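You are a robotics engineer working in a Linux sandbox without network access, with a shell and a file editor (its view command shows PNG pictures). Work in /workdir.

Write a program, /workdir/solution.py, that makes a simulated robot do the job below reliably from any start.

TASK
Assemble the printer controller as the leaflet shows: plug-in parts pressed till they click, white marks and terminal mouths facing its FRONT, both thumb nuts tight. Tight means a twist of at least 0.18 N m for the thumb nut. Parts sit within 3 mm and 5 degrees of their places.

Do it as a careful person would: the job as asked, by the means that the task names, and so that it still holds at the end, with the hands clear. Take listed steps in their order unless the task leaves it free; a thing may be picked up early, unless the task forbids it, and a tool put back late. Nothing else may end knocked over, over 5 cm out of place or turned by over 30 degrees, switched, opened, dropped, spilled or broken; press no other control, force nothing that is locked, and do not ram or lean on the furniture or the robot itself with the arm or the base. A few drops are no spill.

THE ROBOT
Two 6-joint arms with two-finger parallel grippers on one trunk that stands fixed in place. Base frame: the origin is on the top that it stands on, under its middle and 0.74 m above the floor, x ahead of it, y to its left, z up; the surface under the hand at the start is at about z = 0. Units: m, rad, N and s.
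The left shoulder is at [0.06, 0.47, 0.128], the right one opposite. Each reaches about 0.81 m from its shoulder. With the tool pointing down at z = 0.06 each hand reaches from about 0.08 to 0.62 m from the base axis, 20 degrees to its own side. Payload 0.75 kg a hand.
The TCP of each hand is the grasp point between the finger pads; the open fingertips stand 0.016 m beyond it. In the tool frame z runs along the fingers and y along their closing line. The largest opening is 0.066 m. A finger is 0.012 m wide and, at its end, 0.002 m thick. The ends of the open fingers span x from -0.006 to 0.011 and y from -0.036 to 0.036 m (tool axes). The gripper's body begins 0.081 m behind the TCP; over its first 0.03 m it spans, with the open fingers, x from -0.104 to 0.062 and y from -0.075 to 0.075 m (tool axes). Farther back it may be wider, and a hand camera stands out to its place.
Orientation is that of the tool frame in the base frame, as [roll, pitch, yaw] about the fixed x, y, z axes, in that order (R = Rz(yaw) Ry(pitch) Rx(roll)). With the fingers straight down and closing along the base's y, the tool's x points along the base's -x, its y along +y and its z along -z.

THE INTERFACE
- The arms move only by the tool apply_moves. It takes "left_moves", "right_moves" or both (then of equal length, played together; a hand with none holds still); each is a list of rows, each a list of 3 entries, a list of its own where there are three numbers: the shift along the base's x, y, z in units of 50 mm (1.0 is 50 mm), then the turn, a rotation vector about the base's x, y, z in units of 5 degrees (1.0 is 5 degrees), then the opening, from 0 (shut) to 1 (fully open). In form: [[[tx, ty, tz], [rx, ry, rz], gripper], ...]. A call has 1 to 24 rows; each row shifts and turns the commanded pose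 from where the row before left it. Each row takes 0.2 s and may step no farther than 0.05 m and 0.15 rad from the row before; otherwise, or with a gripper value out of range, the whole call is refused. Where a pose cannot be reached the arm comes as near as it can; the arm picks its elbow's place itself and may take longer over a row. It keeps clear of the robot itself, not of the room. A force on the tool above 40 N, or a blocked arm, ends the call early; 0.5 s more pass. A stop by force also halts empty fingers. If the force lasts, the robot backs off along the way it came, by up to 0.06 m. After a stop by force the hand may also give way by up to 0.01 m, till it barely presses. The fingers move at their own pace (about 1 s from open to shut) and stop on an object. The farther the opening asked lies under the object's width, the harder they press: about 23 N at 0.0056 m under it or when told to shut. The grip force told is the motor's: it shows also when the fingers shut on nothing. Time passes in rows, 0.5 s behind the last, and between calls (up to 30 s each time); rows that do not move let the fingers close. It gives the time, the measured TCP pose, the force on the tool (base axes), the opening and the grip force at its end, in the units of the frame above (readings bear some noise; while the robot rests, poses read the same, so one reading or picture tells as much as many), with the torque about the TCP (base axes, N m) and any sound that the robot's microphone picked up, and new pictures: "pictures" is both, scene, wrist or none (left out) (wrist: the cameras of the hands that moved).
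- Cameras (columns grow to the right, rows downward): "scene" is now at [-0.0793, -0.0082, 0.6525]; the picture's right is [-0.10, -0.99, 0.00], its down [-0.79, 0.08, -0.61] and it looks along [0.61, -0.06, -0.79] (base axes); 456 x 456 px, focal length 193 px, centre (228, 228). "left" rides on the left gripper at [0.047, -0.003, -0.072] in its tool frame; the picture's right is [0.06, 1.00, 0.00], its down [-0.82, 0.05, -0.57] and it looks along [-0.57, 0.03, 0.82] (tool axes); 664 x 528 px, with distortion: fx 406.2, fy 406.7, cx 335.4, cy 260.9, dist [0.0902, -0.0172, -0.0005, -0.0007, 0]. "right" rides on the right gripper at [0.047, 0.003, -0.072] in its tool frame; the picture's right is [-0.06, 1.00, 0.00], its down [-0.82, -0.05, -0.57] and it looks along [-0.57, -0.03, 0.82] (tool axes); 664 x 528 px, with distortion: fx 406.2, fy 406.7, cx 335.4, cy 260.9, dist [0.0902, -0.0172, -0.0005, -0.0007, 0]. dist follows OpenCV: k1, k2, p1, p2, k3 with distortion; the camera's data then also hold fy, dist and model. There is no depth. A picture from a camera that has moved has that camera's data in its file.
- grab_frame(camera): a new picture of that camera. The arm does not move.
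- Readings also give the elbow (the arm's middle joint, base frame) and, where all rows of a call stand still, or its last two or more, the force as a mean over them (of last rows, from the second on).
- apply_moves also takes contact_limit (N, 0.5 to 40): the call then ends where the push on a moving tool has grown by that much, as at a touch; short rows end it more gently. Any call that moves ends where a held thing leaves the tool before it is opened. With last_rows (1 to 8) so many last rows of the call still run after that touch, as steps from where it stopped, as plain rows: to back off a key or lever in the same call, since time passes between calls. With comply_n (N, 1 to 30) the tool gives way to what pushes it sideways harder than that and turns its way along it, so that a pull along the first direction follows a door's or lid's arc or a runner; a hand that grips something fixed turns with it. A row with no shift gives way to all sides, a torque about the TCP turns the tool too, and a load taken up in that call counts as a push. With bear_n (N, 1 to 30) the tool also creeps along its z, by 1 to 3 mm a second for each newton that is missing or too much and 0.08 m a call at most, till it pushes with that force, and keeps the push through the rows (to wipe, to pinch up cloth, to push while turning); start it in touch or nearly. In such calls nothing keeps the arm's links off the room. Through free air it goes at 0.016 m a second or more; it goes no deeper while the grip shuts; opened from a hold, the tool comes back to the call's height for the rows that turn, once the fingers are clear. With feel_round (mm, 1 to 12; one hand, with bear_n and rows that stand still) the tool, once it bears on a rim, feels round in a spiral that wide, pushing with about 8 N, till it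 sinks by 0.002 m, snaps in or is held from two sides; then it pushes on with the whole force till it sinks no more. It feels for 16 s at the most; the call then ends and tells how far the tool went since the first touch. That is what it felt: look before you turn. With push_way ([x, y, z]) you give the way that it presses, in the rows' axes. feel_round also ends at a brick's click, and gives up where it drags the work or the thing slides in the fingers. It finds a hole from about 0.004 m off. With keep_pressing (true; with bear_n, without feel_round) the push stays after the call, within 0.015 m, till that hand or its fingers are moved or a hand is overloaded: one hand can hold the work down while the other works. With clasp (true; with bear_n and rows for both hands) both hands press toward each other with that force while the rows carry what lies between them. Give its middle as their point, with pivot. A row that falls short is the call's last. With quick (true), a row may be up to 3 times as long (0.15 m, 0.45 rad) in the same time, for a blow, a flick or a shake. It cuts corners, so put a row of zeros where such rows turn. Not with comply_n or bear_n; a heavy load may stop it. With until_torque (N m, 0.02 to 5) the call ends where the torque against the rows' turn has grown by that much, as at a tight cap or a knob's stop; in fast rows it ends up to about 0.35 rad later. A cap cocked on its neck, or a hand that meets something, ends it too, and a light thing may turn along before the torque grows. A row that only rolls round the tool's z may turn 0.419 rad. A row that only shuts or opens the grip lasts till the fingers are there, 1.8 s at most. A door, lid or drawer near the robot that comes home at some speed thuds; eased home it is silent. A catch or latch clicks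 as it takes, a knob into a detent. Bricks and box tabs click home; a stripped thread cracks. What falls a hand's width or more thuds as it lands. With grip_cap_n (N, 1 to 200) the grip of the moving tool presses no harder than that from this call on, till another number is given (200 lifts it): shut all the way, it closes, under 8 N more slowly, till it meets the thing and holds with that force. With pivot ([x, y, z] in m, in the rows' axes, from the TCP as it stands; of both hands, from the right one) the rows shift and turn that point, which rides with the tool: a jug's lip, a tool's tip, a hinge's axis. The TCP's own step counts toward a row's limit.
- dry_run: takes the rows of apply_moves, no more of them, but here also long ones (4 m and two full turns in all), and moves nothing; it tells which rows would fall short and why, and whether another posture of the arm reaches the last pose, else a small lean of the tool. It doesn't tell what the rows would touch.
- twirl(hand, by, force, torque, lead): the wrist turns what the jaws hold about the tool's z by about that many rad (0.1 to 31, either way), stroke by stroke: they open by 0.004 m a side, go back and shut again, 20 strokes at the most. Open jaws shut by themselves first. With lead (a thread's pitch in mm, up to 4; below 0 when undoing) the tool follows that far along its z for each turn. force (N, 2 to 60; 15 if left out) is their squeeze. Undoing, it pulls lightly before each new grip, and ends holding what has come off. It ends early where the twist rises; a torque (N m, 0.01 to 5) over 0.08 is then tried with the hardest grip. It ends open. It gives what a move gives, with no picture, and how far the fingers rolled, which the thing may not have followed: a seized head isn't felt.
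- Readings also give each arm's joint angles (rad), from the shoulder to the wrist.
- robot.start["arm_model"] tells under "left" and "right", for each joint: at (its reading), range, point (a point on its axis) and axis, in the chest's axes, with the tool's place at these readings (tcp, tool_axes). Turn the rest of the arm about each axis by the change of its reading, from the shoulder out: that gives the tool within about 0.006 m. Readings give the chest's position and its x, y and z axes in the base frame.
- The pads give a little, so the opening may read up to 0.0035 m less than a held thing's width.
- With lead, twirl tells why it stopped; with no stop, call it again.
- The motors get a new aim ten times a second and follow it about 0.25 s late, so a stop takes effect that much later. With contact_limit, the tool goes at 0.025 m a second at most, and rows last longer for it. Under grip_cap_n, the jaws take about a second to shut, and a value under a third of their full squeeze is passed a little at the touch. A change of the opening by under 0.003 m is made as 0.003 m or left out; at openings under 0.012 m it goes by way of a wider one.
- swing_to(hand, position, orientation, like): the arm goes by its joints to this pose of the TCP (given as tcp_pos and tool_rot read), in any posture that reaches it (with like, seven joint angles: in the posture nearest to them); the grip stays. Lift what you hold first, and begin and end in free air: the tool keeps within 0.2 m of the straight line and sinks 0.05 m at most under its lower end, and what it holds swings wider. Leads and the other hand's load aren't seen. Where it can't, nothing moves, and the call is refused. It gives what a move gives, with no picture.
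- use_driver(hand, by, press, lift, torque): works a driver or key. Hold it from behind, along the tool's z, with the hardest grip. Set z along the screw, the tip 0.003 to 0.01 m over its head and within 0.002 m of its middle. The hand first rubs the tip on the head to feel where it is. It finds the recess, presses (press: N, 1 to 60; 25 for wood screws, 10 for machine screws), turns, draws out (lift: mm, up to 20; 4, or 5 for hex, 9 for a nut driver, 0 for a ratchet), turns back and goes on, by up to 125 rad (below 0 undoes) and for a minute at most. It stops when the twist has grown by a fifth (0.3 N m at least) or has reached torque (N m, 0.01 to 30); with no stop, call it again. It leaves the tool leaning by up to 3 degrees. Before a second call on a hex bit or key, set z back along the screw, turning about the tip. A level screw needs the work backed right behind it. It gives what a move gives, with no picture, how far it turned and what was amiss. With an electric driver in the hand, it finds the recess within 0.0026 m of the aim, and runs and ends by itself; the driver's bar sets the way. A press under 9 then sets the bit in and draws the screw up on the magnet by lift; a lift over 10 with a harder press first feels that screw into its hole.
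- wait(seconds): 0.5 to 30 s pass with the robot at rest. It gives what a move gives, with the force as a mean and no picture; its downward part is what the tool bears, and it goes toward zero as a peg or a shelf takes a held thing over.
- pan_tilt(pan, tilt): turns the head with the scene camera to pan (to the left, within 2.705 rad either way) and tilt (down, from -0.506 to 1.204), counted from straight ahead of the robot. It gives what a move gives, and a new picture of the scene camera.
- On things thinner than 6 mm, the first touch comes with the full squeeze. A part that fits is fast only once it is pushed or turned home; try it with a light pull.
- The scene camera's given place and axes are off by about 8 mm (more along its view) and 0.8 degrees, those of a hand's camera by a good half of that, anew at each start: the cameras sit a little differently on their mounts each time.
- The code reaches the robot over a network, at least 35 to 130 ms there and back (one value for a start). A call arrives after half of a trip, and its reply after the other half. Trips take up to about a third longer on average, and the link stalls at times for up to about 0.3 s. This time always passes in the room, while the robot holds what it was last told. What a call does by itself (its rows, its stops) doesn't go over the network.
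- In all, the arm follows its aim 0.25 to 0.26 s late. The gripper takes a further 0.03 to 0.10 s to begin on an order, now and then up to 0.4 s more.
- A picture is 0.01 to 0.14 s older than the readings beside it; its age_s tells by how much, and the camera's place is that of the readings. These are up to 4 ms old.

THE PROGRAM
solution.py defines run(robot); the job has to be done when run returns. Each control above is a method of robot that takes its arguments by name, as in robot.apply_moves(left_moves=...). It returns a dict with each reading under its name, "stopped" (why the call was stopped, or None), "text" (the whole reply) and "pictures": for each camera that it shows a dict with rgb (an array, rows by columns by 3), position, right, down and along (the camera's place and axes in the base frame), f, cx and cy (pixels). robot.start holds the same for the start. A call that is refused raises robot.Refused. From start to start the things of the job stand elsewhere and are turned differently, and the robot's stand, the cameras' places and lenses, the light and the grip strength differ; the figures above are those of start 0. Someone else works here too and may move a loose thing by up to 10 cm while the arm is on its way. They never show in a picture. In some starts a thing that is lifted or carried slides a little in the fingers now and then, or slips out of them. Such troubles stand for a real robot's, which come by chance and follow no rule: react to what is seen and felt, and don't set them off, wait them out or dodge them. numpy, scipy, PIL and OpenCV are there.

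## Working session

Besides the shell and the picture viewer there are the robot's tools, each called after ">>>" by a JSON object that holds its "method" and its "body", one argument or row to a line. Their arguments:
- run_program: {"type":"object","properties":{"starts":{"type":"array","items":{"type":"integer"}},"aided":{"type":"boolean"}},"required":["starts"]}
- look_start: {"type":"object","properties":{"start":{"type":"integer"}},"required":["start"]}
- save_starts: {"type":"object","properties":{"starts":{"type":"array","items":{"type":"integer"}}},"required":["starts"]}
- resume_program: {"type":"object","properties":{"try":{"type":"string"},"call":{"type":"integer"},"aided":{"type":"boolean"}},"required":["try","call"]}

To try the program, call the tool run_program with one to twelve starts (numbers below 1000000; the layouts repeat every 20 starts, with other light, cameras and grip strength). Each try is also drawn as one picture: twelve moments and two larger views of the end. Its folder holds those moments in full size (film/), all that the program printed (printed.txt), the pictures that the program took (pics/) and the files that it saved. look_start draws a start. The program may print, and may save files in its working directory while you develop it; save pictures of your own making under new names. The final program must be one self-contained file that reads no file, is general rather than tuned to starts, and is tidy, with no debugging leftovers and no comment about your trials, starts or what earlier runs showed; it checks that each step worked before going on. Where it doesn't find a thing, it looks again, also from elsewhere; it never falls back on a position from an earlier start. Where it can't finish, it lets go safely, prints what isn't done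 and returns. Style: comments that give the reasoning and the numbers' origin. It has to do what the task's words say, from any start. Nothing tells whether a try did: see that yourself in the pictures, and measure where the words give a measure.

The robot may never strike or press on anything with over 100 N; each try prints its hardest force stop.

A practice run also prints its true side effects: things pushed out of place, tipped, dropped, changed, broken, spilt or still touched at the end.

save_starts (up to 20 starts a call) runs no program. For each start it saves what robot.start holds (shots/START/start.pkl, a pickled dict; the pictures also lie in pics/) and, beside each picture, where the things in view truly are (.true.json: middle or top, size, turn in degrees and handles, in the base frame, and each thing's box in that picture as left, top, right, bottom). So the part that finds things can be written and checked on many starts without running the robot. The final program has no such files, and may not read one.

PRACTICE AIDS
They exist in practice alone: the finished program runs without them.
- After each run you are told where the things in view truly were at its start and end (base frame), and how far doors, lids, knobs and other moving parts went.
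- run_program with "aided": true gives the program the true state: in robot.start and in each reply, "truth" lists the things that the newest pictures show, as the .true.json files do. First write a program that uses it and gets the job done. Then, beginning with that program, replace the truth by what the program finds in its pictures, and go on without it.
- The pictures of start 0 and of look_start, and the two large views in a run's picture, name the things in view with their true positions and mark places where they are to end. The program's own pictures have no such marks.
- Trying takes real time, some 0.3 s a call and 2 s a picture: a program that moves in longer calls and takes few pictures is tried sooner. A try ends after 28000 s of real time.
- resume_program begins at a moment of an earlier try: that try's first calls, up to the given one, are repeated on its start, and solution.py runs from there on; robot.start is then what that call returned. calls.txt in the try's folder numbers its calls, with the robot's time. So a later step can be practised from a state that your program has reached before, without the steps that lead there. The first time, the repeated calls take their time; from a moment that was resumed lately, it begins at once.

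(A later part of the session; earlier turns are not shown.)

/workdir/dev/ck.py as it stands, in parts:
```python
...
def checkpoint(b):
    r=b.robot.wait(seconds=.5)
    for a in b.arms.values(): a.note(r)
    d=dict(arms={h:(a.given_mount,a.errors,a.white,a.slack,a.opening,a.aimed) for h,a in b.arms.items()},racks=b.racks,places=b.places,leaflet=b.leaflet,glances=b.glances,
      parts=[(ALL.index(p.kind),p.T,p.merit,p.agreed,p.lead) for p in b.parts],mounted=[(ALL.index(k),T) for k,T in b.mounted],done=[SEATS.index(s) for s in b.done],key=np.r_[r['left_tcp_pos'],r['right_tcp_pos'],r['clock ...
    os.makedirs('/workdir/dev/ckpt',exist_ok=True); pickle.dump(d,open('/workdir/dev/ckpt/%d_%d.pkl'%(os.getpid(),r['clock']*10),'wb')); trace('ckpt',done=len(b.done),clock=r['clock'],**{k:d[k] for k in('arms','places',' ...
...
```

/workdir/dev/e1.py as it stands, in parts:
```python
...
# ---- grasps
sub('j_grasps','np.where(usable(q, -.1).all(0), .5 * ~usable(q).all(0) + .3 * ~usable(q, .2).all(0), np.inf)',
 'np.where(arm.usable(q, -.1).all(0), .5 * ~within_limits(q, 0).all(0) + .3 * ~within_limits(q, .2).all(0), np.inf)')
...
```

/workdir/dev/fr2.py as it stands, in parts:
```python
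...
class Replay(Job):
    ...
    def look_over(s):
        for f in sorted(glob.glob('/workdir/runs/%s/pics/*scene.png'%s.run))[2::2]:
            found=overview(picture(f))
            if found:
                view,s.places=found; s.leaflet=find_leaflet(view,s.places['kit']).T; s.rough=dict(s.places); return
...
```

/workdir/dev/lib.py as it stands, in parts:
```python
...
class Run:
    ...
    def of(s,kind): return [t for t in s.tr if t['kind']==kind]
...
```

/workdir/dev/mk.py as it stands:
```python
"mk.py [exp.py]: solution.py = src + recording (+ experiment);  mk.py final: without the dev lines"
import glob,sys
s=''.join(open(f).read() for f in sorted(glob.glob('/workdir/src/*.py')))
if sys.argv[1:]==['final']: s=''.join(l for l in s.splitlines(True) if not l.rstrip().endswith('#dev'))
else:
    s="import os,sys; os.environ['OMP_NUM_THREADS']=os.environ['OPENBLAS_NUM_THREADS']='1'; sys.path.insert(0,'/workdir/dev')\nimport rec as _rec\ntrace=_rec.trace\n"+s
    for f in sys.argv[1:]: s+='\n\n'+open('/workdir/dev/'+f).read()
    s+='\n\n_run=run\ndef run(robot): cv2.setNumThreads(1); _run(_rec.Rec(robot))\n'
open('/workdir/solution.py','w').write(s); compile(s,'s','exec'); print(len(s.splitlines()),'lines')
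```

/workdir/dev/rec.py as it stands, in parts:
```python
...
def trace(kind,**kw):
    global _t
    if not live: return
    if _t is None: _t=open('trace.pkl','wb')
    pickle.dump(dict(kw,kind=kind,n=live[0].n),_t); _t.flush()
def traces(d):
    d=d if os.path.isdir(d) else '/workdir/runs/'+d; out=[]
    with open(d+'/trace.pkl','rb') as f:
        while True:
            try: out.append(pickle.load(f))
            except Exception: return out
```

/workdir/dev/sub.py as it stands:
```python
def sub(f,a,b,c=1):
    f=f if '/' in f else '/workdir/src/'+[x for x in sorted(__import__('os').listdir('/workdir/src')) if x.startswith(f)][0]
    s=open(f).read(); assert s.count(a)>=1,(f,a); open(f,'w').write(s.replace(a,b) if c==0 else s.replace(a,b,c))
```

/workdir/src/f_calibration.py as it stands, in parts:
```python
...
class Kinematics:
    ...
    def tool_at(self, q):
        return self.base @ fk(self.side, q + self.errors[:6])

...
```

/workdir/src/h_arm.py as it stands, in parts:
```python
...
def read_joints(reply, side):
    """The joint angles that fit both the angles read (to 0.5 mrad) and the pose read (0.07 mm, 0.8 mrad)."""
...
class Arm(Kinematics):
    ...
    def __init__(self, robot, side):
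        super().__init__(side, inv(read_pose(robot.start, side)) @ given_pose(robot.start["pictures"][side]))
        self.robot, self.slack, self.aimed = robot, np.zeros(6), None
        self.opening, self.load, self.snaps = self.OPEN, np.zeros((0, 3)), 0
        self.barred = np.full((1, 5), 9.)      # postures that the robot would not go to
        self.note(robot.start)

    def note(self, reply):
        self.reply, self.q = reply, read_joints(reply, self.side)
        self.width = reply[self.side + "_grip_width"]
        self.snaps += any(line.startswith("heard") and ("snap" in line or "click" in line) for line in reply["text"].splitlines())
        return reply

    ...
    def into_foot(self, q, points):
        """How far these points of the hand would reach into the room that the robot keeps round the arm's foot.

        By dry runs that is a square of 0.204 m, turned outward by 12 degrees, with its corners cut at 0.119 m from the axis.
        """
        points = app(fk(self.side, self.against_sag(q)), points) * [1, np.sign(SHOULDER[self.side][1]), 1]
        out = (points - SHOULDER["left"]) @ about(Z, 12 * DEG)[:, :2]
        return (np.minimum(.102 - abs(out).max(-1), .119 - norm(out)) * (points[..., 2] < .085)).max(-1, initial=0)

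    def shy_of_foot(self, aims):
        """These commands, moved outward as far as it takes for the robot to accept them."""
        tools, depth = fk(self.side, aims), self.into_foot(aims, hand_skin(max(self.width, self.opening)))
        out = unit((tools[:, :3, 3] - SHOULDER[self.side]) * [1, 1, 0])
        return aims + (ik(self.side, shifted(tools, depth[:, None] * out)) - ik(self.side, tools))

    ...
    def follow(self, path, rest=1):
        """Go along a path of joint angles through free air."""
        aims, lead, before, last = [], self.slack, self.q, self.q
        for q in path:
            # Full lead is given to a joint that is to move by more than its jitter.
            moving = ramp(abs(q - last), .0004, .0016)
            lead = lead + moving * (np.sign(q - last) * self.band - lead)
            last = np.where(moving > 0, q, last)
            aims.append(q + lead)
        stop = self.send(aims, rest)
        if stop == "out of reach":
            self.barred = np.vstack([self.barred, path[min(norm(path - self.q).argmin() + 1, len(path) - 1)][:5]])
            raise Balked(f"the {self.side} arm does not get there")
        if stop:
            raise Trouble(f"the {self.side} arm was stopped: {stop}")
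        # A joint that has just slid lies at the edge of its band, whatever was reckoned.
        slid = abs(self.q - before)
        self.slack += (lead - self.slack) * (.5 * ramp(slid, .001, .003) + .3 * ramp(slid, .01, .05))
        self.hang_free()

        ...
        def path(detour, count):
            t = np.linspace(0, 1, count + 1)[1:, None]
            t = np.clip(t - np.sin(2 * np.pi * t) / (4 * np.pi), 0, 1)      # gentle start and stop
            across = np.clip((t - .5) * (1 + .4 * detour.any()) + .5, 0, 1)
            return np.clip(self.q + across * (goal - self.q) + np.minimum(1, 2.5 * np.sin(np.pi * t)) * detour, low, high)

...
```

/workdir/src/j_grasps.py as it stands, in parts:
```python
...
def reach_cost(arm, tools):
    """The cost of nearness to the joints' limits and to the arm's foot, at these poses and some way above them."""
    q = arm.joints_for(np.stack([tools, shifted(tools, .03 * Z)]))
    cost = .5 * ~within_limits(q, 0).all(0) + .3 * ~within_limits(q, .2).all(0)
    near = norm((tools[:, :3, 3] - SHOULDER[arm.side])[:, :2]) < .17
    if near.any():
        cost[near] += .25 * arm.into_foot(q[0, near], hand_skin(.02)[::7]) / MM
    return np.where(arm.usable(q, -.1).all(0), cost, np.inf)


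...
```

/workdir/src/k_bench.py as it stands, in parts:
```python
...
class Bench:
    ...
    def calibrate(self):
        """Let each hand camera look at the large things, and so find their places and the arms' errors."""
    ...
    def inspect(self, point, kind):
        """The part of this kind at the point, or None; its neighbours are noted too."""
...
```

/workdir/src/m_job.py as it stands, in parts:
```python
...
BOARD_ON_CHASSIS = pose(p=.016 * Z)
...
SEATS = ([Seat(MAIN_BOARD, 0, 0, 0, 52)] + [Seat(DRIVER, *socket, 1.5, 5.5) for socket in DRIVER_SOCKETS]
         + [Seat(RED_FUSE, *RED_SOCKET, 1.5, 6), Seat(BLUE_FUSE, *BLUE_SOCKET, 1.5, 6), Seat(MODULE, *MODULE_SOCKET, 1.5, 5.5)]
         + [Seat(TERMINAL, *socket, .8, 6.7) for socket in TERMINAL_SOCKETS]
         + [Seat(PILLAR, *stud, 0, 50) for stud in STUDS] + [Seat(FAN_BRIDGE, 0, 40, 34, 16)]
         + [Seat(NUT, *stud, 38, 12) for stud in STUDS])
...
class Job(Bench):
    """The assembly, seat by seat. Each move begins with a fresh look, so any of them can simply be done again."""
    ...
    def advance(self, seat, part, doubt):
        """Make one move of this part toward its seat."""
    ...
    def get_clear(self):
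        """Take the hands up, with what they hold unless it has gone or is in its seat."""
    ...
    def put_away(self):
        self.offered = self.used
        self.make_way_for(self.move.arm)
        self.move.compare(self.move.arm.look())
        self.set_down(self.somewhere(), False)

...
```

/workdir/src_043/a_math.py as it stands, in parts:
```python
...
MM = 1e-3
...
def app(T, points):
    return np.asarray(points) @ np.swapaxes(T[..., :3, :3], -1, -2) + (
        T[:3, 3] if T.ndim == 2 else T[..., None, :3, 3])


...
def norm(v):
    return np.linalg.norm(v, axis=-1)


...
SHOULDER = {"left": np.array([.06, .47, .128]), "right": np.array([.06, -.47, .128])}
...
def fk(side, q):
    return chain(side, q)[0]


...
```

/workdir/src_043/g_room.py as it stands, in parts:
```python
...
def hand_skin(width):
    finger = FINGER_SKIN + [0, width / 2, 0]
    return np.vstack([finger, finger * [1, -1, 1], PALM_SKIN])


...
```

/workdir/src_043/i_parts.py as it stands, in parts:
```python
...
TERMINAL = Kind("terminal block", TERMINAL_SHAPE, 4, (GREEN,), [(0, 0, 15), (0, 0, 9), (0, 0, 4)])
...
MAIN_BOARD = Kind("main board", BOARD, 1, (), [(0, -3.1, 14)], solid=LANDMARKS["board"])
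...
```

>>> {"method": "run_program", "body": {
  "starts": [312,332,403,406,408,409,410,413,415,416,418,419],
  "aided": true
}}

```text
start 312: the program ran to its end; ended at 1003 s after 421 calls; force stops 0; side effects: none; picture: runs/047_start312/film.png
truly, at the start (base frame, m): controller chassis middle [0.295, 0.0, 0.042], turned -90.0 degrees; main board middle [0.228, 0.25, 0.031], turned -90.0 degrees; bridge pillar middle [0.428, -0.168, 0.026], turned -72.0 degrees; bridge pillar middle [0.321, -0.136, 0.026], turned 137.0 degrees; fan bridge middle [0.375, 0.25, 0.027], turned -90.0 degrees; motor driver middle [0.423, -0.118, 0.02], turned -157.0 degrees; motor driver middle [0.396, -0.044, 0.02], turned -98.0 degrees; motor driver middle [0.433, -0.33, 0.02], turned -19.0 degrees; motor driver middle [0.239, -0.147, 0.02], turned 163.0 degrees; motor driver middle [0.416, -0.385, 0.011], turned -19.0 degrees; network module middle [0.412, -0.006, 0.018], turned 99.0 degrees; flat fuse middle [0.338, -0.368, 0.012], turned -105.0 degrees; terminal block middle [0.069, -0.124, 0.007], turned 9.0 degrees; terminal block middle [0.151, -0.384, 0.007], turned 131.0 degrees; terminal block middle [-0.013, -0.291, 0.007], turned -116.0 degrees; terminal block middle [0.149, -0.324, 0.016], turned 5.0 degrees
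truly, at the end (base frame, m): controller chassis middle [0.295, 0.0, 0.042], turned -90.0 degrees; main board middle [0.294, 0.0, 0.035], turned -90.0 degrees; bridge pillar middle [0.428, -0.168, 0.026], turned -72.0 degrees; bridge pillar middle [0.321, -0.136, 0.026], turned 137.0 degrees; fan bridge middle [0.375, 0.25, 0.027], turned -90.0 degrees; motor driver middle [0.423, -0.118, 0.02], turned -157.0 degrees; motor driver middle [0.396, -0.044, 0.02], turned -98.0 degrees; motor driver middle [0.433, -0.33, 0.02], turned -20.0 degrees; motor driver middle [0.239, -0.147, 0.02], turned 163.0 degrees; motor driver middle [0.416, -0.385, 0.011], turned -19.0 degrees; network module middle [0.412, -0.006, 0.018], turned 98.0 degrees; flat fuse middle [0.29, -0.324, 0.012], turned -23.0 degrees; flat fuse middle [0.338, -0.368, 0.012], turned -105.0 degrees; terminal block middle [0.069, -0.124, 0.007], turned 9.0 degrees; terminal block middle [0.151, -0.384, 0.007], turned 131.0 degrees; terminal block middle [0.251, 0.054, 0.037], turned -90.0 degrees
terminal block: the right arm does not get there
terminal block: no clear way for the right arm
terminal block: no clear way for the right arm
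terminal block: no clear way for the right arm
terminal block: no clear way for the right arm
terminal block: there is no way to take the terminal block

start 332: the program ran to its end; ended at 619 s after 268 calls; force stops 0; side effects: none; picture: runs/047_start332/film.png
truly, at the start (base frame, m): controller chassis middle [0.295, 0.0, 0.042], turned -90.0 degrees; main board middle [0.228, 0.25, 0.031], turned -90.0 degrees; bridge pillar middle [0.428, -0.168, 0.026], turned -72.0 degrees; bridge pillar middle [0.321, -0.136, 0.026], turned 137.0 degrees; fan bridge middle [0.375, 0.25, 0.027], turned -90.0 degrees; motor driver middle [0.423, -0.118, 0.02], turned -157.0 degrees; motor driver middle [0.396, -0.044, 0.02], turned -98.0 degrees; motor driver middle [0.433, -0.33, 0.02], turned -19.0 degrees; motor driver middle [0.239, -0.147, 0.02], turned 163.0 degrees; motor driver middle [0.416, -0.385, 0.011], turned -19.0 degrees; network module middle [0.412, -0.006, 0.018], turned 99.0 degrees; flat fuse middle [0.338, -0.368, 0.012], turned -105.0 degrees; terminal block middle [0.069, -0.124, 0.007], turned 9.0 degrees; terminal block middle [0.151, -0.384, 0.007], turned 131.0 degrees; terminal block middle [-0.013, -0.291, 0.007], turned -116.0 degrees; terminal block middle [0.149, -0.324, 0.016], turned 5.0 degrees
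truly, at the end (base frame, m): controller chassis middle [0.295, 0.001, 0.042], turned -90.0 degrees; main board middle [0.295, 0.0, 0.035], turned -90.0 degrees; bridge pillar middle [0.428, -0.168, 0.026], turned -72.0 degrees; bridge pillar middle [0.321, -0.136, 0.026], turned 137.0 degrees; fan bridge middle [0.375, 0.25, 0.027], turned -90.0 degrees; motor driver middle [0.423, -0.118, 0.02], turned -157.0 degrees; motor driver middle [0.396, -0.044, 0.02], turned -98.0 degrees; motor driver middle [0.433, -0.33, 0.02], turned -19.0 degrees; motor driver middle [0.239, -0.147, 0.02], turned 163.0 degrees; motor driver middle [0.416, -0.385, 0.011], turned -19.0 degrees; network module middle [0.412, -0.006, 0.018], turned 99.0 degrees; flat fuse middle [0.29, -0.324, 0.012], turned -23.0 degrees; flat fuse middle [0.338, -0.368, 0.012], turned -105.0 degrees; terminal block middle [0.069, -0.124, 0.007], turned 9.0 degrees; terminal block middle [0.251, 0.054, 0.037], turned -90.0 degrees; terminal block middle [-0.013, -0.291, 0.007], turned -116.0 degrees

start 403: the program ran to its end; ended at 147 s after 50 calls; force stops 0; side effects: none; picture: runs/047_start403/film.png
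truly, at the start (base frame, m): controller chassis middle [0.349, 0.0, 0.042], turned -90.0 degrees; main board middle [0.282, 0.25, 0.031], turned -90.0 degrees; bridge pillar middle [0.414, -0.164, 0.026], turned 178.0 degrees; bridge pillar middle [0.345, -0.139, 0.026], turned 136.0 degrees; fan bridge middle [0.429, 0.25, 0.027], turned -90.0 degrees; motor driver middle [0.457, -0.114, 0.02], turned -112.0 degrees; motor driver middle [0.396, -0.21, 0.021], turned -178.0 degrees; motor driver middle [0.332, -0.322, 0.02], turned 69.0 degrees; motor driver middle [0.407, -0.31, 0.02], turned 14.0 degrees; motor driver middle [0.489, -0.347, 0.02], turned -144.0 degrees; network module middle [0.309, -0.175, 0.021], turned -90.0 degrees; flat fuse middle [0.299, -0.281, 0.012], turned -56.0 degrees; flat fuse middle [0.339, -0.248, 0.012], turned 35.0 degrees; terminal block middle [0.248, -0.138, 0.016], turned 82.0 degrees; terminal block middle [0.219, -0.361, 0.016], turned -44.0 degrees; terminal block middle [0.155, -0.282, 0.007], turned -18.0 degrees
truly, at the end (base frame, m): controller chassis middle [0.349, 0.0, 0.042], turned -90.0 degrees; main board middle [0.282, 0.25, 0.031], turned -90.0 degrees; bridge pillar middle [0.414, -0.164, 0.026], turned 178.0 degrees; bridge pillar middle [0.345, -0.139, 0.026], turned 136.0 degrees; fan bridge middle [0.429, 0.25, 0.027], turned -90.0 degrees; motor driver middle [0.457, -0.114, 0.02], turned -112.0 degrees; motor driver middle [0.396, -0.21, 0.021], turned -178.0 degrees; motor driver middle [0.332, -0.322, 0.02], turned 69.0 degrees; motor driver middle [0.407, -0.31, 0.02], turned 14.0 degrees; motor driver middle [0.489, -0.347, 0.02], turned -144.0 degrees; network module middle [0.309,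 -0.175, 0.021], turned -90.0 degrees; flat fuse middle [0.299, -0.281, 0.012], turned -56.0 degrees; flat fuse middle [0.339, -0.248, 0.012], turned 35.0 degrees; terminal block middle [0.248, -0.138, 0.016], turned 82.0 degrees; terminal block middle [0.219, -0.361, 0.016], turned -44.0 degrees; terminal block middle [0.155, -0.282, 0.007], turned -18.0 degrees

start 406: the program ran to its end; ended at 154 s after 50 calls; force stops 0; side effects: none; picture: runs/047_start406/film.png
truly, at the start (base frame, m): controller chassis middle [0.345, 0.0, 0.042], turned -90.0 degrees; main board middle [0.278, 0.25, 0.031], turned -90.0 degrees; bridge pillar middle [0.479, 0.113, 0.026], turned -99.0 degrees; bridge pillar middle [0.342, -0.13, 0.026], turned 153.0 degrees; fan bridge middle [0.425, 0.25, 0.027], turned -90.0 degrees; motor driver middle [0.478, -0.189, 0.02], turned -155.0 degrees; motor driver middle [0.458, -0.012, 0.02], turned -126.0 degrees; motor driver middle [0.521, -0.27, 0.01], turned 156.0 degrees; motor driver middle [0.394, -0.319, 0.02], turned -118.0 degrees; motor driver middle [0.374, -0.367, 0.02], turned 56.0 degrees; network module middle [0.482, -0.101, 0.018], turned 165.0 degrees; flat fuse middle [0.293, -0.382, 0.006], turned -108.0 degrees; flat fuse middle [0.332, -0.224, 0.012], turned -36.0 degrees; terminal block middle [0.108, -0.118, 0.007], turned 92.0 degrees; terminal block middle [0.066, -0.272, 0.007], turned 0.0 degrees; terminal block middle [0.168, -0.273, 0.011], turned -59.0 degrees
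truly, at the end (base frame, m): controller chassis middle [0.345, 0.0, 0.042], turned -90.0 degrees; main board middle [0.278, 0.25, 0.031], turned -90.0 degrees; bridge pillar middle [0.479, 0.113, 0.026], turned -99.0 degrees; bridge pillar middle [0.342, -0.13, 0.026], turned 153.0 degrees; fan bridge middle [0.425, 0.25, 0.027], turned -90.0 degrees; motor driver middle [0.478, -0.189, 0.02], turned -155.0 degrees; motor driver middle [0.458, -0.012, 0.02], turned -126.0 degrees; motor driver middle [0.521, -0.27, 0.01], turned 156.0 degrees; motor driver middle [0.394, -0.319, 0.02], turned -118.0 degrees; motor driver middle [0.374, -0.367, 0.02], turned 56.0 degrees; network module middle [0.482, -0.101, 0.018], turned 165.0 degrees; terminal block middle [0.108, -0.118, 0.007], turned 92.0 degrees; terminal block middle [0.066, -0.272, 0.007], turned 0.0 degrees; terminal block middle [0.168, -0.273, 0.011], turned -59.0 degrees; terminal block middle [0.203, -0.385, 0.007], turned -58.0 degrees; thumb nut middle [0.454, -0.248, 0.017], turned -120.0 degrees

start 408: the program ran to its end; ended at 144 s after 49 calls; force stops 0; side effects: none; picture: runs/047_start408/film.png
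truly, at the start (base frame, m): controller chassis middle [0.345, 0.05, 0.042], turned -90.0 degrees; main board middle [0.278, 0.3, 0.031], turned -90.0 degrees; bridge pillar middle [0.478, 0.065, 0.026], turned 85.0 degrees; bridge pillar middle [0.33, -0.135, 0.026], turned 7.0 degrees; fan bridge middle [0.425, 0.3, 0.027], turned -90.0 degrees; motor driver middle [0.44, -0.125, 0.02], turned -22.0 degrees; motor driver middle [0.344, -0.093, 0.02], turned -177.0 degrees; motor driver middle [0.305, -0.174, 0.02], turned -44.0 degrees; motor driver middle [0.331, -0.266, 0.02], turned -14.0 degrees; motor driver middle [0.518, -0.227, 0.01], turned -25.0 degrees; network module middle [0.449, -0.065, 0.018], turned -146.0 degrees; flat fuse middle [0.289, -0.34, 0.003], turned -110.0 degrees; flat fuse middle [0.483, -0.285, 0.012], turned -84.0 degrees; terminal block middle [0.11, -0.036, 0.007], turned 3.0 degrees; terminal block middle [0.203, -0.283, 0.016], turned 0.0 degrees; terminal block middle [0.181, -0.204, 0.011], turned -127.0 degrees
truly, at the end (base frame, m): controller chassis middle [0.345, 0.05, 0.042], turned -90.0 degrees; main board middle [0.278, 0.3, 0.031], turned -90.0 degrees; bridge pillar middle [0.478, 0.065, 0.026], turned 85.0 degrees; bridge pillar middle [0.33, -0.135, 0.026], turned 7.0 degrees; fan bridge middle [0.425, 0.3, 0.027], turned -90.0 degrees; motor driver middle [0.44, -0.125, 0.02], turned -22.0 degrees; motor driver middle [0.344, -0.093, 0.02], turned -177.0 degrees; motor driver middle [0.305, -0.174, 0.02], turned -44.0 degrees; motor driver middle [0.331, -0.266, 0.02], turned -14.0 degrees; motor driver middle [0.518, -0.227, 0.01], turned -25.0 degrees; network module middle [0.449, -0.065, 0.018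], turned -146.0 degrees; flat fuse middle [0.483, -0.285, 0.012], turned -84.0 degrees; terminal block middle [0.11, -0.036, 0.007], turned 3.0 degrees; terminal block middle [0.203, -0.283, 0.016], turned 0.0 degrees; terminal block middle [0.181, -0.204, 0.011], turned -127.0 degrees; terminal block middle [0.064, -0.231, 0.007], turned -168.0 degrees

start 409: the program ran to its end; ended at 145 s after 49 calls; force stops 0; side effects: none; picture: runs/047_start409/film.png
truly, at the start (base frame, m): controller chassis middle [0.345, 0.0, 0.042], turned -90.0 degrees; main board middle [0.278, 0.25, 0.031], turned -90.0 degrees; bridge pillar middle [0.472, 0.122, 0.026], turned 94.0 degrees; bridge pillar middle [0.486, -0.048, 0.026], turned 138.0 degrees; fan bridge middle [0.425, 0.25, 0.027], turned -90.0 degrees; motor driver middle [0.346, -0.143, 0.021], turned 149.0 degrees; motor driver middle [0.336, -0.216, 0.02], turned 176.0 degrees; motor driver middle [0.355, -0.363, 0.02], turned -103.0 degrees; motor driver middle [0.433, -0.355, 0.02], turned -160.0 degrees; motor driver middle [0.512, -0.324, 0.013], turned -63.0 degrees; network module middle [0.295, -0.138, 0.018], turned -113.0 degrees; flat fuse middle [0.315, -0.273, 0.012], turned 119.0 degrees; flat fuse middle [0.395, -0.373, 0.01], turned -90.0 degrees; terminal block middle [0.236, -0.132, 0.016], turned 132.0 degrees; terminal block middle [0.204, -0.288, 0.016], turned 87.0 degrees; terminal block middle [0.065, -0.271, 0.007], turned -61.0 degrees
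truly, at the end (base frame, m): controller chassis middle [0.345, 0.0, 0.042], turned -90.0 degrees; main board middle [0.278, 0.25, 0.031], turned -90.0 degrees; bridge pillar middle [0.472, 0.122, 0.026], turned 94.0 degrees; bridge pillar middle [0.486, -0.048, 0.026], turned 138.0 degrees; fan bridge middle [0.425, 0.25, 0.027], turned -90.0 degrees; motor driver middle [0.346, -0.143, 0.021], turned 149.0 degrees; motor driver middle [0.336, -0.216, 0.02], turned 176.0 degrees; motor driver middle [0.355, -0.363, 0.02], turned -103.0 degrees; motor driver middle [0.433, -0.355, 0.02], turned -160.0 degrees; network module middle [0.295, -0.138, 0.018], turned -113.0 degrees; terminal block middle [0.236, -0.132, 0.016], turned 132.0 degrees; terminal block middle [0.204, -0.288, 0.016], turned 87.0 degrees; terminal block middle [0.065, -0.271, 0.007], turned -61.0 degrees; terminal block middle [0.178, -0.241, 0.007], turned 96.0 degrees; thumb nut middle [0.44, -0.265, 0.017], turned -90.0 degrees; controller kit board middle [0.34, 0.0, 0.01], turned -90.0 degrees

start 410: the program ran to its end; ended at 151 s after 50 calls; force stops 0; side effects: none; picture: runs/047_start410/film.png
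truly, at the start (base frame, m): controller chassis middle [0.345, 0.0, 0.042], turned -90.0 degrees; main board middle [0.278, 0.25, 0.031], turned -90.0 degrees; bridge pillar middle [0.506, 0.091, 0.016], turned -98.0 degrees; bridge pillar middle [0.295, -0.195, 0.026], turned 105.0 degrees; fan bridge middle [0.425, 0.25, 0.027], turned -90.0 degrees; motor driver middle [0.321, -0.151, 0.021], turned -169.0 degrees; motor driver middle [0.454, -0.158, 0.022], turned -116.0 degrees; motor driver middle [0.294, -0.343, 0.02], turned -21.0 degrees; motor driver middle [0.348, -0.326, 0.021], turned 0.0 degrees; motor driver middle [0.476, -0.369, 0.02], turned 20.0 degrees; network module middle [0.476, -0.218, 0.018], turned -178.0 degrees; flat fuse middle [0.303, -0.272, 0.012], turned -115.0 degrees; flat fuse middle [0.367, -0.37, 0.012], turned -88.0 degrees; terminal block middle [0.251, -0.131, 0.016], turned 69.0 degrees; terminal block middle [0.218, -0.356, 0.016], turned -107.0 degrees; terminal block middle [0.149, -0.246, 0.007], turned -137.0 degrees
truly, at the end (base frame, m): controller chassis middle [0.345, 0.0, 0.042], turned -90.0 degrees; main board middle [0.278, 0.25, 0.031], turned -90.0 degrees; bridge pillar middle [0.506, 0.091, 0.016], turned -98.0 degrees; fan bridge middle [0.425, 0.25, 0.027], turned -90.0 degrees; motor driver middle [0.321, -0.151, 0.021], turned -169.0 degrees; motor driver middle [0.454, -0.158, 0.022], turned -116.0 degrees; motor driver middle [0.294, -0.343, 0.02], turned -21.0 degrees; motor driver middle [0.348, -0.326, 0.021], turned 0.0 degrees; motor driver middle [0.476, -0.369, 0.02], turned 20.0 degrees; network module middle [0.476, -0.218, 0.018], turned -178.0 degrees; terminal block middle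 [0.251, -0.131, 0.016], turned 69.0 degrees; terminal block middle [0.218, -0.356, 0.016], turned -107.0 degrees; terminal block middle [0.149, -0.246, 0.007], turned -137.0 degrees; terminal block middle [0.205, -0.299, 0.016], turned 66.0 degrees; thumb nut middle [0.44, -0.273, 0.017], turned -33.0 degrees; thumb nut middle [0.44, -0.325, 0.017], turned -90.0 degrees

start 413: the program ran to its end; ended at 149 s after 49 calls; force stops 0; side effects: none; picture: runs/047_start413/film.png
truly, at the start (base frame, m): controller chassis middle [0.358, -0.008, 0.042], turned 79.0 degrees; main board middle [0.228, 0.25, 0.031], turned -90.0 degrees; bridge pillar middle [0.39, -0.16, 0.026], turned -90.0 degrees; bridge pillar middle [0.398, -0.205, 0.026], turned -36.0 degrees; fan bridge middle [0.375, 0.25, 0.027], turned -90.0 degrees; motor driver middle [0.355, -0.162, 0.02], turned -88.0 degrees; motor driver middle [0.425, -0.162, 0.02], turned 169.0 degrees; motor driver middle [0.278, -0.316, 0.02], turned -109.0 degrees; motor driver middle [0.32, -0.293, 0.022], turned -90.0 degrees; motor driver middle [0.391, -0.368, 0.02], turned 161.0 degrees; network module middle [0.278, -0.172, 0.019], turned 1.0 degrees; flat fuse middle [0.353, -0.383, 0.003], turned 58.0 degrees; flat fuse middle [0.244, -0.367, 0.012], turned -97.0 degrees; terminal block middle [0.146, -0.157, 0.016], turned 89.0 degrees; terminal block middle [0.177, -0.336, 0.016], turned -137.0 degrees; terminal block middle [0.092, -0.215, 0.007], turned 159.0 degrees
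truly, at the end (base frame, m): controller chassis middle [0.358, -0.008, 0.042], turned 79.0 degrees; main board middle [0.228, 0.25, 0.031], turned -90.0 degrees; bridge pillar middle [0.39, -0.16, 0.026], turned -90.0 degrees; bridge pillar middle [0.398, -0.205, 0.026], turned -36.0 degrees; fan bridge middle [0.375, 0.25, 0.027], turned -90.0 degrees; motor driver middle [0.355, -0.162, 0.02], turned -88.0 degrees; motor driver middle [0.425, -0.162, 0.02], turned 169.0 degrees; motor driver middle [0.278, -0.316, 0.02], turned -109.0 degrees; motor driver middle [0.32, -0.293, 0.022], turned -90.0 degrees; motor driver middle [0.391, -0.368, 0.02], turned 161.0 degrees; network module middle [0.278, -0.172, 0.019], turned 1.0 degrees; flat fuse middle [0.244, -0.367, 0.012], turned -97.0 degrees; terminal block middle [0.146, -0.157, 0.016], turned 89.0 degrees; terminal block middle [0.177, -0.336, 0.016], turned -137.0 degrees; terminal block middle [0.092, -0.215, 0.007], turned 159.0 degrees; terminal block middle [0.019, -0.324, 0.007], turned 171.0 degrees

start 415: the program ran to its end; ended at 163 s after 53 calls; force stops 0; side effects: none; picture: runs/047_start415/film.png
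truly, at the start (base frame, m): controller chassis middle [0.345, 0.05, 0.042], turned -90.0 degrees; main board middle [0.278, 0.3, 0.031], turned -90.0 degrees; bridge pillar middle [0.472, 0.136, 0.026], turned 156.0 degrees; bridge pillar middle [0.475, -0.157, 0.026], turned 170.0 degrees; fan bridge middle [0.425, 0.3, 0.027], turned -90.0 degrees; motor driver middle [0.46, 0.019, 0.02], turned -147.0 degrees; motor driver middle [0.432, -0.112, 0.022], turned 102.0 degrees; motor driver middle [0.291, -0.343, 0.013], turned -176.0 degrees; motor driver middle [0.445, -0.317, 0.02], turned 132.0 degrees; motor driver middle [0.318, -0.217, 0.02], turned -93.0 degrees; network module middle [0.453, 0.09, 0.018], turned 112.0 degrees; flat fuse middle [0.391, -0.33, 0.003], turned 0.0 degrees; terminal block middle [0.136, -0.091, 0.007], turned 175.0 degrees; terminal block middle [0.119, -0.161, 0.007], turned 81.0 degrees; terminal block middle [0.215, -0.196, 0.016], turned 54.0 degrees; terminal block middle [0.176, -0.244, 0.007], turned 92.0 degrees
truly, at the end (base frame, m): controller chassis middle [0.345, 0.05, 0.042], turned -90.0 degrees; main board middle [0.278, 0.3, 0.031], turned -90.0 degrees; bridge pillar middle [0.472, 0.136, 0.026], turned 156.0 degrees; fan bridge middle [0.425, 0.3, 0.027], turned -90.0 degrees; motor driver middle [0.46, 0.019, 0.02], turned -147.0 degrees; motor driver middle [0.432, -0.112, 0.022], turned 102.0 degrees; motor driver middle [0.291, -0.343, 0.013], turned -176.0 degrees; motor driver middle [0.318, -0.217, 0.02], turned -93.0 degrees; network module middle [0.453, 0.09, 0.018], turned 112.0 degrees; terminal block middle [0.136, -0.091, 0.007], turned 175.0 degrees; terminal block middle [0.119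, -0.161, 0.007], turned 81.0 degrees; terminal block middle [0.215, -0.196, 0.016], turned 54.0 degrees; terminal block middle [0.176, -0.244, 0.007], turned 92.0 degrees; thumb nut middle [0.44, -0.215, 0.017], turned -90.0 degrees; thumb nut middle [0.44, -0.275, 0.017], turned -90.0 degrees; controller kit board middle [0.34, 0.05, 0.01], turned -90.0 degrees

start 416: the program ran to its end; ended at 153 s after 50 calls; force stops 0; side effects: none; picture: runs/047_start416/film.png
truly, at the start (base frame, m): controller chassis middle [0.345, 0.0, 0.042], turned -90.0 degrees; main board middle [0.278, 0.25, 0.031], turned -90.0 degrees; bridge pillar middle [0.478, -0.095, 0.026], turned 142.0 degrees; bridge pillar middle [0.507, -0.009, 0.013], turned -49.0 degrees; fan bridge middle [0.425, 0.25, 0.027], turned -90.0 degrees; motor driver middle [0.467, 0.042, 0.02], turned 75.0 degrees; motor driver middle [0.337, -0.181, 0.02], turned 20.0 degrees; motor driver middle [0.316, -0.275, 0.02], turned 111.0 degrees; motor driver middle [0.505, -0.28, 0.013], turned -74.0 degrees; motor driver middle [0.37, -0.339, 0.022], turned -90.0 degrees; network module middle [0.477, -0.159, 0.018], turned 52.0 degrees; flat fuse middle [0.321, -0.381, 0.003], turned -161.0 degrees; flat fuse middle [0.293, -0.23, 0.012], turned -161.0 degrees; terminal block middle [0.199, -0.194, 0.016], turned -179.0 degrees; terminal block middle [0.247, -0.389, 0.007], turned 161.0 degrees; terminal block middle [0.239, -0.339, 0.016], turned 138.0 degrees
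truly, at the end (base frame, m): controller chassis middle [0.345, 0.0, 0.042], turned -90.0 degrees; main board middle [0.278, 0.25, 0.031], turned -90.0 degrees; bridge pillar middle [0.478, -0.095, 0.026], turned 142.0 degrees; bridge pillar middle [0.507, -0.009, 0.013], turned -49.0 degrees; fan bridge middle [0.425, 0.25, 0.027], turned -90.0 degrees; motor driver middle [0.467, 0.042, 0.02], turned 75.0 degrees; motor driver middle [0.337, -0.181, 0.02], turned 20.0 degrees; motor driver middle [0.316, -0.275, 0.02], turned 111.0 degrees; motor driver middle [0.505, -0.28, 0.013], turned -74.0 degrees; motor driver middle [0.37, -0.339, 0.022], turned -90.0 degrees; flat fuse middle [0.293, -0.23, 0.012], turned -161.0 degrees; terminal block middle [0.199, -0.194, 0.016], turned -179.0 degrees; terminal block middle [0.247, -0.389, 0.007], turned 161.0 degrees; terminal block middle [0.239, -0.339, 0.016], turned 138.0 degrees; thumb nut middle [0.44, -0.265, 0.017], turned -90.0 degrees; controller kit board middle [0.34, 0.0, 0.01], turned -90.0 degrees

start 418: the program ran to its end; ended at 160 s after 52 calls; force stops 0; side effects: none; picture: runs/047_start418/film.png
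truly, at the start (base frame, m): controller chassis middle [0.345, 0.0, 0.042], turned -90.0 degrees; main board middle [0.278, 0.25, 0.031], turned -90.0 degrees; bridge pillar middle [0.464, 0.029, 0.026], turned -133.0 degrees; bridge pillar middle [0.479, -0.168, 0.026], turned -177.0 degrees; fan bridge middle [0.425, 0.25, 0.027], turned -90.0 degrees; motor driver middle [0.315, -0.212, 0.02], turned -105.0 degrees; motor driver middle [0.37, -0.201, 0.022], turned -90.0 degrees; motor driver middle [0.37, -0.247, 0.022], turned -90.0 degrees; motor driver middle [0.331, -0.317, 0.02], turned -77.0 degrees; motor driver middle [0.512, -0.269, 0.013], turned -117.0 degrees; network module middle [0.305, -0.175, 0.021], turned -90.0 degrees; flat fuse middle [0.363, -0.387, 0.003], turned -17.0 degrees; flat fuse middle [0.465, -0.326, 0.012], turned 112.0 degrees; terminal block middle [0.206, -0.184, 0.016], turned 118.0 degrees; terminal block middle [0.103, -0.279, 0.007], turned -175.0 degrees; terminal block middle [0.244, -0.287, 0.016], turned 58.0 degrees
truly, at the end (base frame, m): controller chassis middle [0.345, 0.0, 0.042], turned -90.0 degrees; main board middle [0.278, 0.25, 0.031], turned -90.0 degrees; bridge pillar middle [0.464, 0.029, 0.026], turned -133.0 degrees; bridge pillar middle [0.479, -0.168, 0.026], turned -177.0 degrees; fan bridge middle [0.425, 0.25, 0.027], turned -90.0 degrees; motor driver middle [0.315, -0.212, 0.02], turned -105.0 degrees; motor driver middle [0.37, -0.201, 0.022], turned -90.0 degrees; motor driver middle [0.37, -0.247, 0.022], turned -90.0 degrees; motor driver middle [0.331, -0.317, 0.02], turned -77.0 degrees; motor driver middle [0.512, -0.269, 0.013], turned -117.0 degrees; network module middle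 [0.305, -0.175, 0.021], turned -90.0 degrees; terminal block middle [0.206, -0.184, 0.016], turned 118.0 degrees; terminal block middle [0.103, -0.279, 0.007], turned -175.0 degrees; terminal block middle [0.244, -0.287, 0.016], turned 58.0 degrees; terminal block middle [0.16, -0.268, 0.007], turned -5.0 degrees; thumb nut middle [0.44, -0.265, 0.017], turned -90.0 degrees

start 419: the program ran to its end; ended at 157 s after 52 calls; force stops 0; side effects: none; picture: runs/047_start419/film.png
truly, at the start (base frame, m): controller chassis middle [0.357, 0.004, 0.042], turned -90.0 degrees; main board middle [0.278, 0.25, 0.031], turned -90.0 degrees; bridge pillar middle [0.314, -0.131, 0.026], turned -158.0 degrees; bridge pillar middle [0.459, -0.055, 0.026], turned -172.0 degrees; fan bridge middle [0.425, 0.25, 0.027], turned -90.0 degrees; motor driver middle [0.454, -0.202, 0.021], turned -13.0 degrees; motor driver middle [0.315, -0.196, 0.021], turned 90.0 degrees; motor driver middle [0.521, -0.341, 0.01], turned 24.0 degrees; motor driver middle [0.482, -0.267, 0.02], turned -147.0 degrees; motor driver middle [0.294, -0.358, 0.02], turned -173.0 degrees; network module middle [0.467, 0.071, 0.018], turned 166.0 degrees; flat fuse middle [0.339, -0.29, 0.012], turned 122.0 degrees; terminal block middle [0.206, -0.137, 0.016], turned 59.0 degrees; terminal block middle [0.253, -0.293, 0.016], turned -1.0 degrees; terminal block middle [0.154, -0.342, 0.007], turned -43.0 degrees; terminal block middle [0.212, -0.388, 0.011], turned -19.0 degrees
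truly, at the end (base frame, m): controller chassis middle [0.357, 0.004, 0.042], turned -90.0 degrees; main board middle [0.278, 0.25, 0.031], turned -90.0 degrees; bridge pillar middle [0.314, -0.131, 0.026], turned -158.0 degrees; bridge pillar middle [0.459, -0.055, 0.026], turned -172.0 degrees; fan bridge middle [0.425, 0.25, 0.027], turned -90.0 degrees; motor driver middle [0.315, -0.196, 0.021], turned 90.0 degrees; motor driver middle [0.294, -0.358, 0.02], turned -173.0 degrees; network module middle [0.467, 0.071, 0.018], turned 166.0 degrees; terminal block middle [0.253, -0.293, 0.016], turned -1.0 degrees; terminal block middle [0.154, -0.342, 0.007], turned -43.0 degrees; controller kit board middle [0.34, 0.0, 0.01], turned -90.0 degrees; controller leaflet middle [0.613, 0.028, 0.133], turned -91.0 degrees
```

```bash
cd /workdir/dev; cat > y9.py <<'E'
from lib import *
for d in sorted(glob.glob('/workdir/runs/047*')):
    tr=traces(d); R=[t['shares'] for t in tr if t['kind']=='round']; c=[t for t in tr if t['kind']=='calibrated'][0]
    print(d[-3:],np.min(R,1).round(2),np.median(R[-1]).round(2),c['nq'],len(c['misses']),end=' | ')
print()
R=Run('047_start312'); c=SHOULDER['right']*[1,1,0]
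tb=R.of('trouble'); print([(t['n'],t['text'][-30:]) for t in tb]); n=tb[0]['n']; a=R.arms['right']
for r in R.L[n-7:n+9]:
    q=read_joints(r,'right'); T=fk('right',q); p=app(T,hand_skin(r['right_grip_width']))-c; rr=norm(p[:,:2])+9*(p[:,2]>.085); k=rr.argmin(); pt=app(a.tool_at(q),hand_skin(r['right_grip_width']))-c; rt=norm(pt[:,:2])+9*(pt[:,2]>.19)
    rows=np.array([m[0] for m in r['kw'].get('right_moves',[[0*X]])])*50
    print(r['n'],len(rows),rows.sum(0).round(1),'tcp',(T[:3,3]/MM).round(),'r',round(rr[k]/MM,1),'z',round(p[k,2]/MM),'true r',round(rt.min()/MM),'w',r['right_grip_width'],q.round(2),[l[55:] for l in r['text'].splitlines() if 'reach' in l])
E
python y9.py
```

```text
312 [0.57 0.56 0.57] 0.73 [8, 8] 47 | 332 [0.27 0.55 0.59] 0.72 [8, 8] 46 | 403 [0.52 0.52 0.53] 0.72 [8, 8] 45 | 406 [0.56 0.56 0.56] 0.71 [8, 8] 46 | 408 [0.62 0.62 0.61] 0.77 [8, 8] 46 | 409 [0.16 0.47 0.56] 0.69 [8, 8] 44 | 410 [0.59 0.59 0.59] 0.74 [8, 8] 44 | 413 [0.5  0.51 0.5 ] 0.72 [8, 8] 45 | 415 [0.62 0.61 0.62] 0.74 [8, 8] 50 | 416 [0.62 0.61 0.61] 0.75 [8, 8] 50 | 418 [0.61 0.62 0.62] 0.74 [8, 8] 46 | 419 [0.59 0.61 0.62] 0.73 [8, 8] 46 | 
[(171, 'e right arm does not get there'), (202, 'no clear way for the right arm'), (231, 'no clear way for the right arm'), (262, 'no clear way for the right arm'), (293, 'no clear way for the right arm'), (324, 'way to take the terminal block')]
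164 1 [0. 0. 0.] tcp [ 180. -397.   86.] r 123.8 z 85 true r 123 w 0.066 [ 0.37 -0.24  2.43  0.12  1.45 -0.62] []
165 1 [0. 0. 0.] tcp [ 179. -398.   85.] r 121.8 z 79 true r 122 w 0.0242 [ 0.37 -0.24  2.43  0.12  1.45 -0.62] []
166 8 [ -5.4  19.3 -29.7] tcp [ 172. -381.   56.] r 127.4 z 48 true r 133 w 0.0242 [ 0.7  -0.07  2.41 -0.02  1.39  0.07] []
167 1 [0. 0. 0.] tcp [ 172. -381.   56.] r 127.6 z 48 true r 134 w 0.0242 [ 0.7  -0.07  2.41 -0.02  1.39  0.07] []
168 5 [ -7.8  -6.2 -14.6] tcp [ 168. -383.   43.] r 122.9 z 35 true r 130 w 0.0242 [ 0.71 -0.03  2.44 -0.02  1.34  0.08] []
169 2 [-1.4 -1.3  0. ] tcp [ 167. -385.   42.] r 121.5 z 35 true r 129 w 0.0242 [ 0.71 -0.03  2.44 -0.03  1.34  0.08] []
170 2 [-0.7 -0.4  0.2] tcp [ 166. -386.   42.] r 119.9 z 34 true r 127 w 0.0242 [ 0.71 -0.03  2.45 -0.03  1.34  0.08] []
171 5 [-2.9 -2.3 -9.1] tcp [ 166. -386.   42.] r 119.8 z 34 true r 127 w 0.0242 [ 0.71 -0.03  2.45 -0.03  1.34  0.08] ["an: row 1 (row 1: the arm would meet the robot's body; short by 0.004 m and 0.0 rad)"]
172 7 [ 0.7  0.7 33. ] tcp [ 163. -388.   72.] r 115.9 z 64 true r 125 w 0.0242 [ 0.71 -0.12  2.41 -0.02  1.47  0.08] []
173 16 [109.6 304.7 122. ] tcp [274. -83. 190.] r 9359.5 z 409 true r 414 w 0.0655 [ 1.14  0.16  1.51 -0.18  1.3  -0.53] []
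174 1 [0. 0. 0.] tcp [274. -83. 190.] r 9359.7 z 409 true r 415 w 0.0655 [ 1.14  0.16  1.51 -0.18  1.3  -0.53] []
175 18 [-46.8  81.7  -3.6] tcp [228.  -0. 186.] r 9425.3 z 254 true r 467 w 0.0655 [ 1.32  0.62  0.82 -0.24  1.81  1.21] []
176 1 [0. 0. 0.] tcp [228.  -0. 186.] r 9425.3 z 254 true r 467 w 0.0655 [ 1.32  0.62  0.82 -0.24  1.82  1.21] []
177 5 [  7.3 -21.   -7.7] tcp [235. -19. 169.] r 9410.5 z 238 true r 447 w 0.0655 [ 1.28  0.5   1.06 -0.19  1.65  1.02] []
178 1 [0. 0. 0.] tcp [235. -19. 169.] r 9410.5 z 238 true r 447 w 0.0655 [ 1.28  0.5   1.06 -0.19  1.65  1.02] []
179 11 [ 78.9 -68.7  -0.5] tcp [315. -88. 171.] r 9397.4 z 241 true r 450 w 0.0655 [ 0.86  0.37  1.27  0.27  1.54 -0.15] []
```

```bash
cd /workdir/dev; cat > e.py <<'E'
from sub import sub
sub('h_arm','''        return (np.minimum(.102 - abs(out).max(-1), .119 - norm(out)) * (points[..., 2] < .085)).max(-1, initial=0)
''','''        depth = np.minimum(.102 - abs(out).max(-1), .119 - norm(out)) + self.shyness
        return np.where(points[..., 2] < .085, depth, -1).max(-1)
''')
sub('h_arm','''self.into_foot(aims, hand_skin(max(self.width, self.opening)))''','''self.into_foot(aims, hand_skin(max(self.width, self.opening))).clip(0)''')
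sub('j_grasps','''hand_skin(.02)[::7]) / MM''','''hand_skin(.02)[::7]).clip(0) / MM''')
sub('h_arm','''        self.note(robot.start)
''','''        self.shyness = 2 * MM                  # extra room round its foot: the robot's command is not known more exactly
        self.note(robot.start)
''')
sub('h_arm','''            self.barred = np.vstack([self.barred, path[min(norm(path - self.q).argmin() + 1, len(path) - 1)][:5]])
''','''            refused = path[min(norm(path - self.q).argmin() + 1, len(path) - 1)]
            if self.into_foot(refused, hand_skin(self.width)) > -6 * MM and self.shyness < 7 * MM:
                self.shyness += 1.5 * MM
            else:
                self.barred = np.vstack([self.barred, refused[:5]])
''')
E
python e.py; cat > x13.py <<'E'
def run(robot):
    b=Job(robot); b.look_over(); b.calibrate(); checkpoint(b); b.mounted=[(MAIN_BOARD,BOARD_ON_CHASSIS)]; p=app(b.places['kit'],[.384,-.139,0])
    for k in range(4):
        try:
            part=b.inspect(p,TERMINAL); b.advance(SEATS[9],part,.3*max(k-2,0)); print('moved',k,b.right.shyness); return
        except Trouble as e:
            print(e); trace('trouble',text=str(e)); b.get_clear()
            if b.move: b.put_away(); print('put away'); return
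E
python mk.py ck.py x13.py
```

```text
2814 lines
```

>>> {"method": "run_program", "body": {
  "starts": [312,352],
  "aided": true
}}

```text
start 312: the program ran to its end; ended at 229 s after 99 calls; force stops 1, the hardest at 43 N; side effects: none; picture: runs/048_start312/film.png
truly, at the start (base frame, m): controller chassis middle [0.295, 0.0, 0.042], turned -90.0 degrees; main board middle [0.228, 0.25, 0.031], turned -90.0 degrees; bridge pillar middle [0.428, -0.168, 0.026], turned -72.0 degrees; bridge pillar middle [0.321, -0.136, 0.026], turned 137.0 degrees; fan bridge middle [0.375, 0.25, 0.027], turned -90.0 degrees; motor driver middle [0.423, -0.118, 0.02], turned -157.0 degrees; motor driver middle [0.396, -0.044, 0.02], turned -98.0 degrees; motor driver middle [0.433, -0.33, 0.02], turned -19.0 degrees; motor driver middle [0.239, -0.147, 0.02], turned 163.0 degrees; motor driver middle [0.416, -0.385, 0.011], turned -19.0 degrees; network module middle [0.412, -0.006, 0.018], turned 99.0 degrees; flat fuse middle [0.338, -0.368, 0.012], turned -105.0 degrees; terminal block middle [0.069, -0.124, 0.007], turned 9.0 degrees; terminal block middle [0.151, -0.384, 0.007], turned 131.0 degrees; terminal block middle [-0.013, -0.291, 0.007], turned -116.0 degrees; terminal block middle [0.149, -0.324, 0.016], turned 5.0 degrees
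truly, at the end (base frame, m): controller chassis middle [0.295, 0.0, 0.042], turned -90.0 degrees; main board middle [0.228, 0.25, 0.031], turned -90.0 degrees; bridge pillar middle [0.428, -0.168, 0.026], turned -72.0 degrees; bridge pillar middle [0.321, -0.136, 0.026], turned 137.0 degrees; fan bridge middle [0.375, 0.25, 0.027], turned -90.0 degrees; motor driver middle [0.423, -0.118, 0.02], turned -157.0 degrees; motor driver middle [0.396, -0.044, 0.02], turned -98.0 degrees; motor driver middle [0.433, -0.33, 0.02], turned -19.0 degrees; motor driver middle [0.239, -0.147, 0.02], turned 163.0 degrees; motor driver middle [0.416, -0.385, 0.011], turned -19.0 degrees; network module middle [0.412, -0.006, 0.018], turned 99.0 degrees; flat fuse middle [0.29, -0.324, 0.012], turned -23.0 degrees; flat fuse middle [0.338, -0.368, 0.012], turned -105.0 degrees; terminal block middle [0.069, -0.124, 0.007], turned 9.0 degrees; terminal block middle [0.272, -0.355, 0.016], turned -1.0 degrees; terminal block middle [-0.013, -0.291, 0.007], turned -116.0 degrees
the right arm was stopped: stopped in row 2 (right hand): the force on the tool passed its limit at 43 N (the readings are from after the stop); the commanded pose is now the measured one
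it is unclear how the terminal block sits in the fingers
put away

start 352: the program ran to its end; ended at 202 s after 83 calls; force stops 0; side effects: none; picture: runs/048_start352/film.png
truly, at the start (base frame, m): controller chassis middle [0.295, 0.0, 0.042], turned -90.0 degrees; main board middle [0.228, 0.25, 0.031], turned -90.0 degrees; bridge pillar middle [0.428, -0.168, 0.026], turned -72.0 degrees; bridge pillar middle [0.321, -0.136, 0.026], turned 137.0 degrees; fan bridge middle [0.375, 0.25, 0.027], turned -90.0 degrees; motor driver middle [0.423, -0.118, 0.02], turned -157.0 degrees; motor driver middle [0.396, -0.044, 0.02], turned -98.0 degrees; motor driver middle [0.433, -0.33, 0.02], turned -19.0 degrees; motor driver middle [0.239, -0.147, 0.02], turned 163.0 degrees; motor driver middle [0.416, -0.385, 0.011], turned -19.0 degrees; network module middle [0.412, -0.006, 0.018], turned 99.0 degrees; flat fuse middle [0.29, -0.324, 0.012], turned -23.0 degrees; flat fuse middle [0.338, -0.368, 0.012], turned -105.0 degrees; terminal block middle [0.069, -0.124, 0.007], turned 9.0 degrees; terminal block middle [0.151, -0.384, 0.007], turned 131.0 degrees; terminal block middle [-0.013, -0.291, 0.007], turned -116.0 degrees
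truly, at the end (base frame, m): controller chassis middle [0.295, 0.0, 0.042], turned -90.0 degrees; main board middle [0.228, 0.25, 0.031], turned -90.0 degrees; bridge pillar middle [0.428, -0.168, 0.026], turned -72.0 degrees; bridge pillar middle [0.321, -0.136, 0.026], turned 137.0 degrees; fan bridge middle [0.375, 0.25, 0.027], turned -90.0 degrees; motor driver middle [0.423, -0.118, 0.02], turned -157.0 degrees; motor driver middle [0.396, -0.044, 0.02], turned -98.0 degrees; motor driver middle [0.433, -0.33, 0.02], turned -19.0 degrees; motor driver middle [0.239, -0.147, 0.02], turned 163.0 degrees; motor driver middle [0.416, -0.385, 0.011], turned -19.0 degrees; network module middle [0.412, -0.006, 0.018], turned 99.0 degrees; flat fuse middle [0.29, -0.324, 0.012], turned -23.0 degrees; flat fuse middle [0.338, -0.368, 0.012], turned -105.0 degrees; terminal block middle [0.069, -0.124, 0.007], turned 9.0 degrees; terminal block middle [0.269, -0.352, 0.016], turned -1.0 degrees; terminal block middle [-0.013, -0.291, 0.007], turned -116.0 degrees
moved 0 0.002
```

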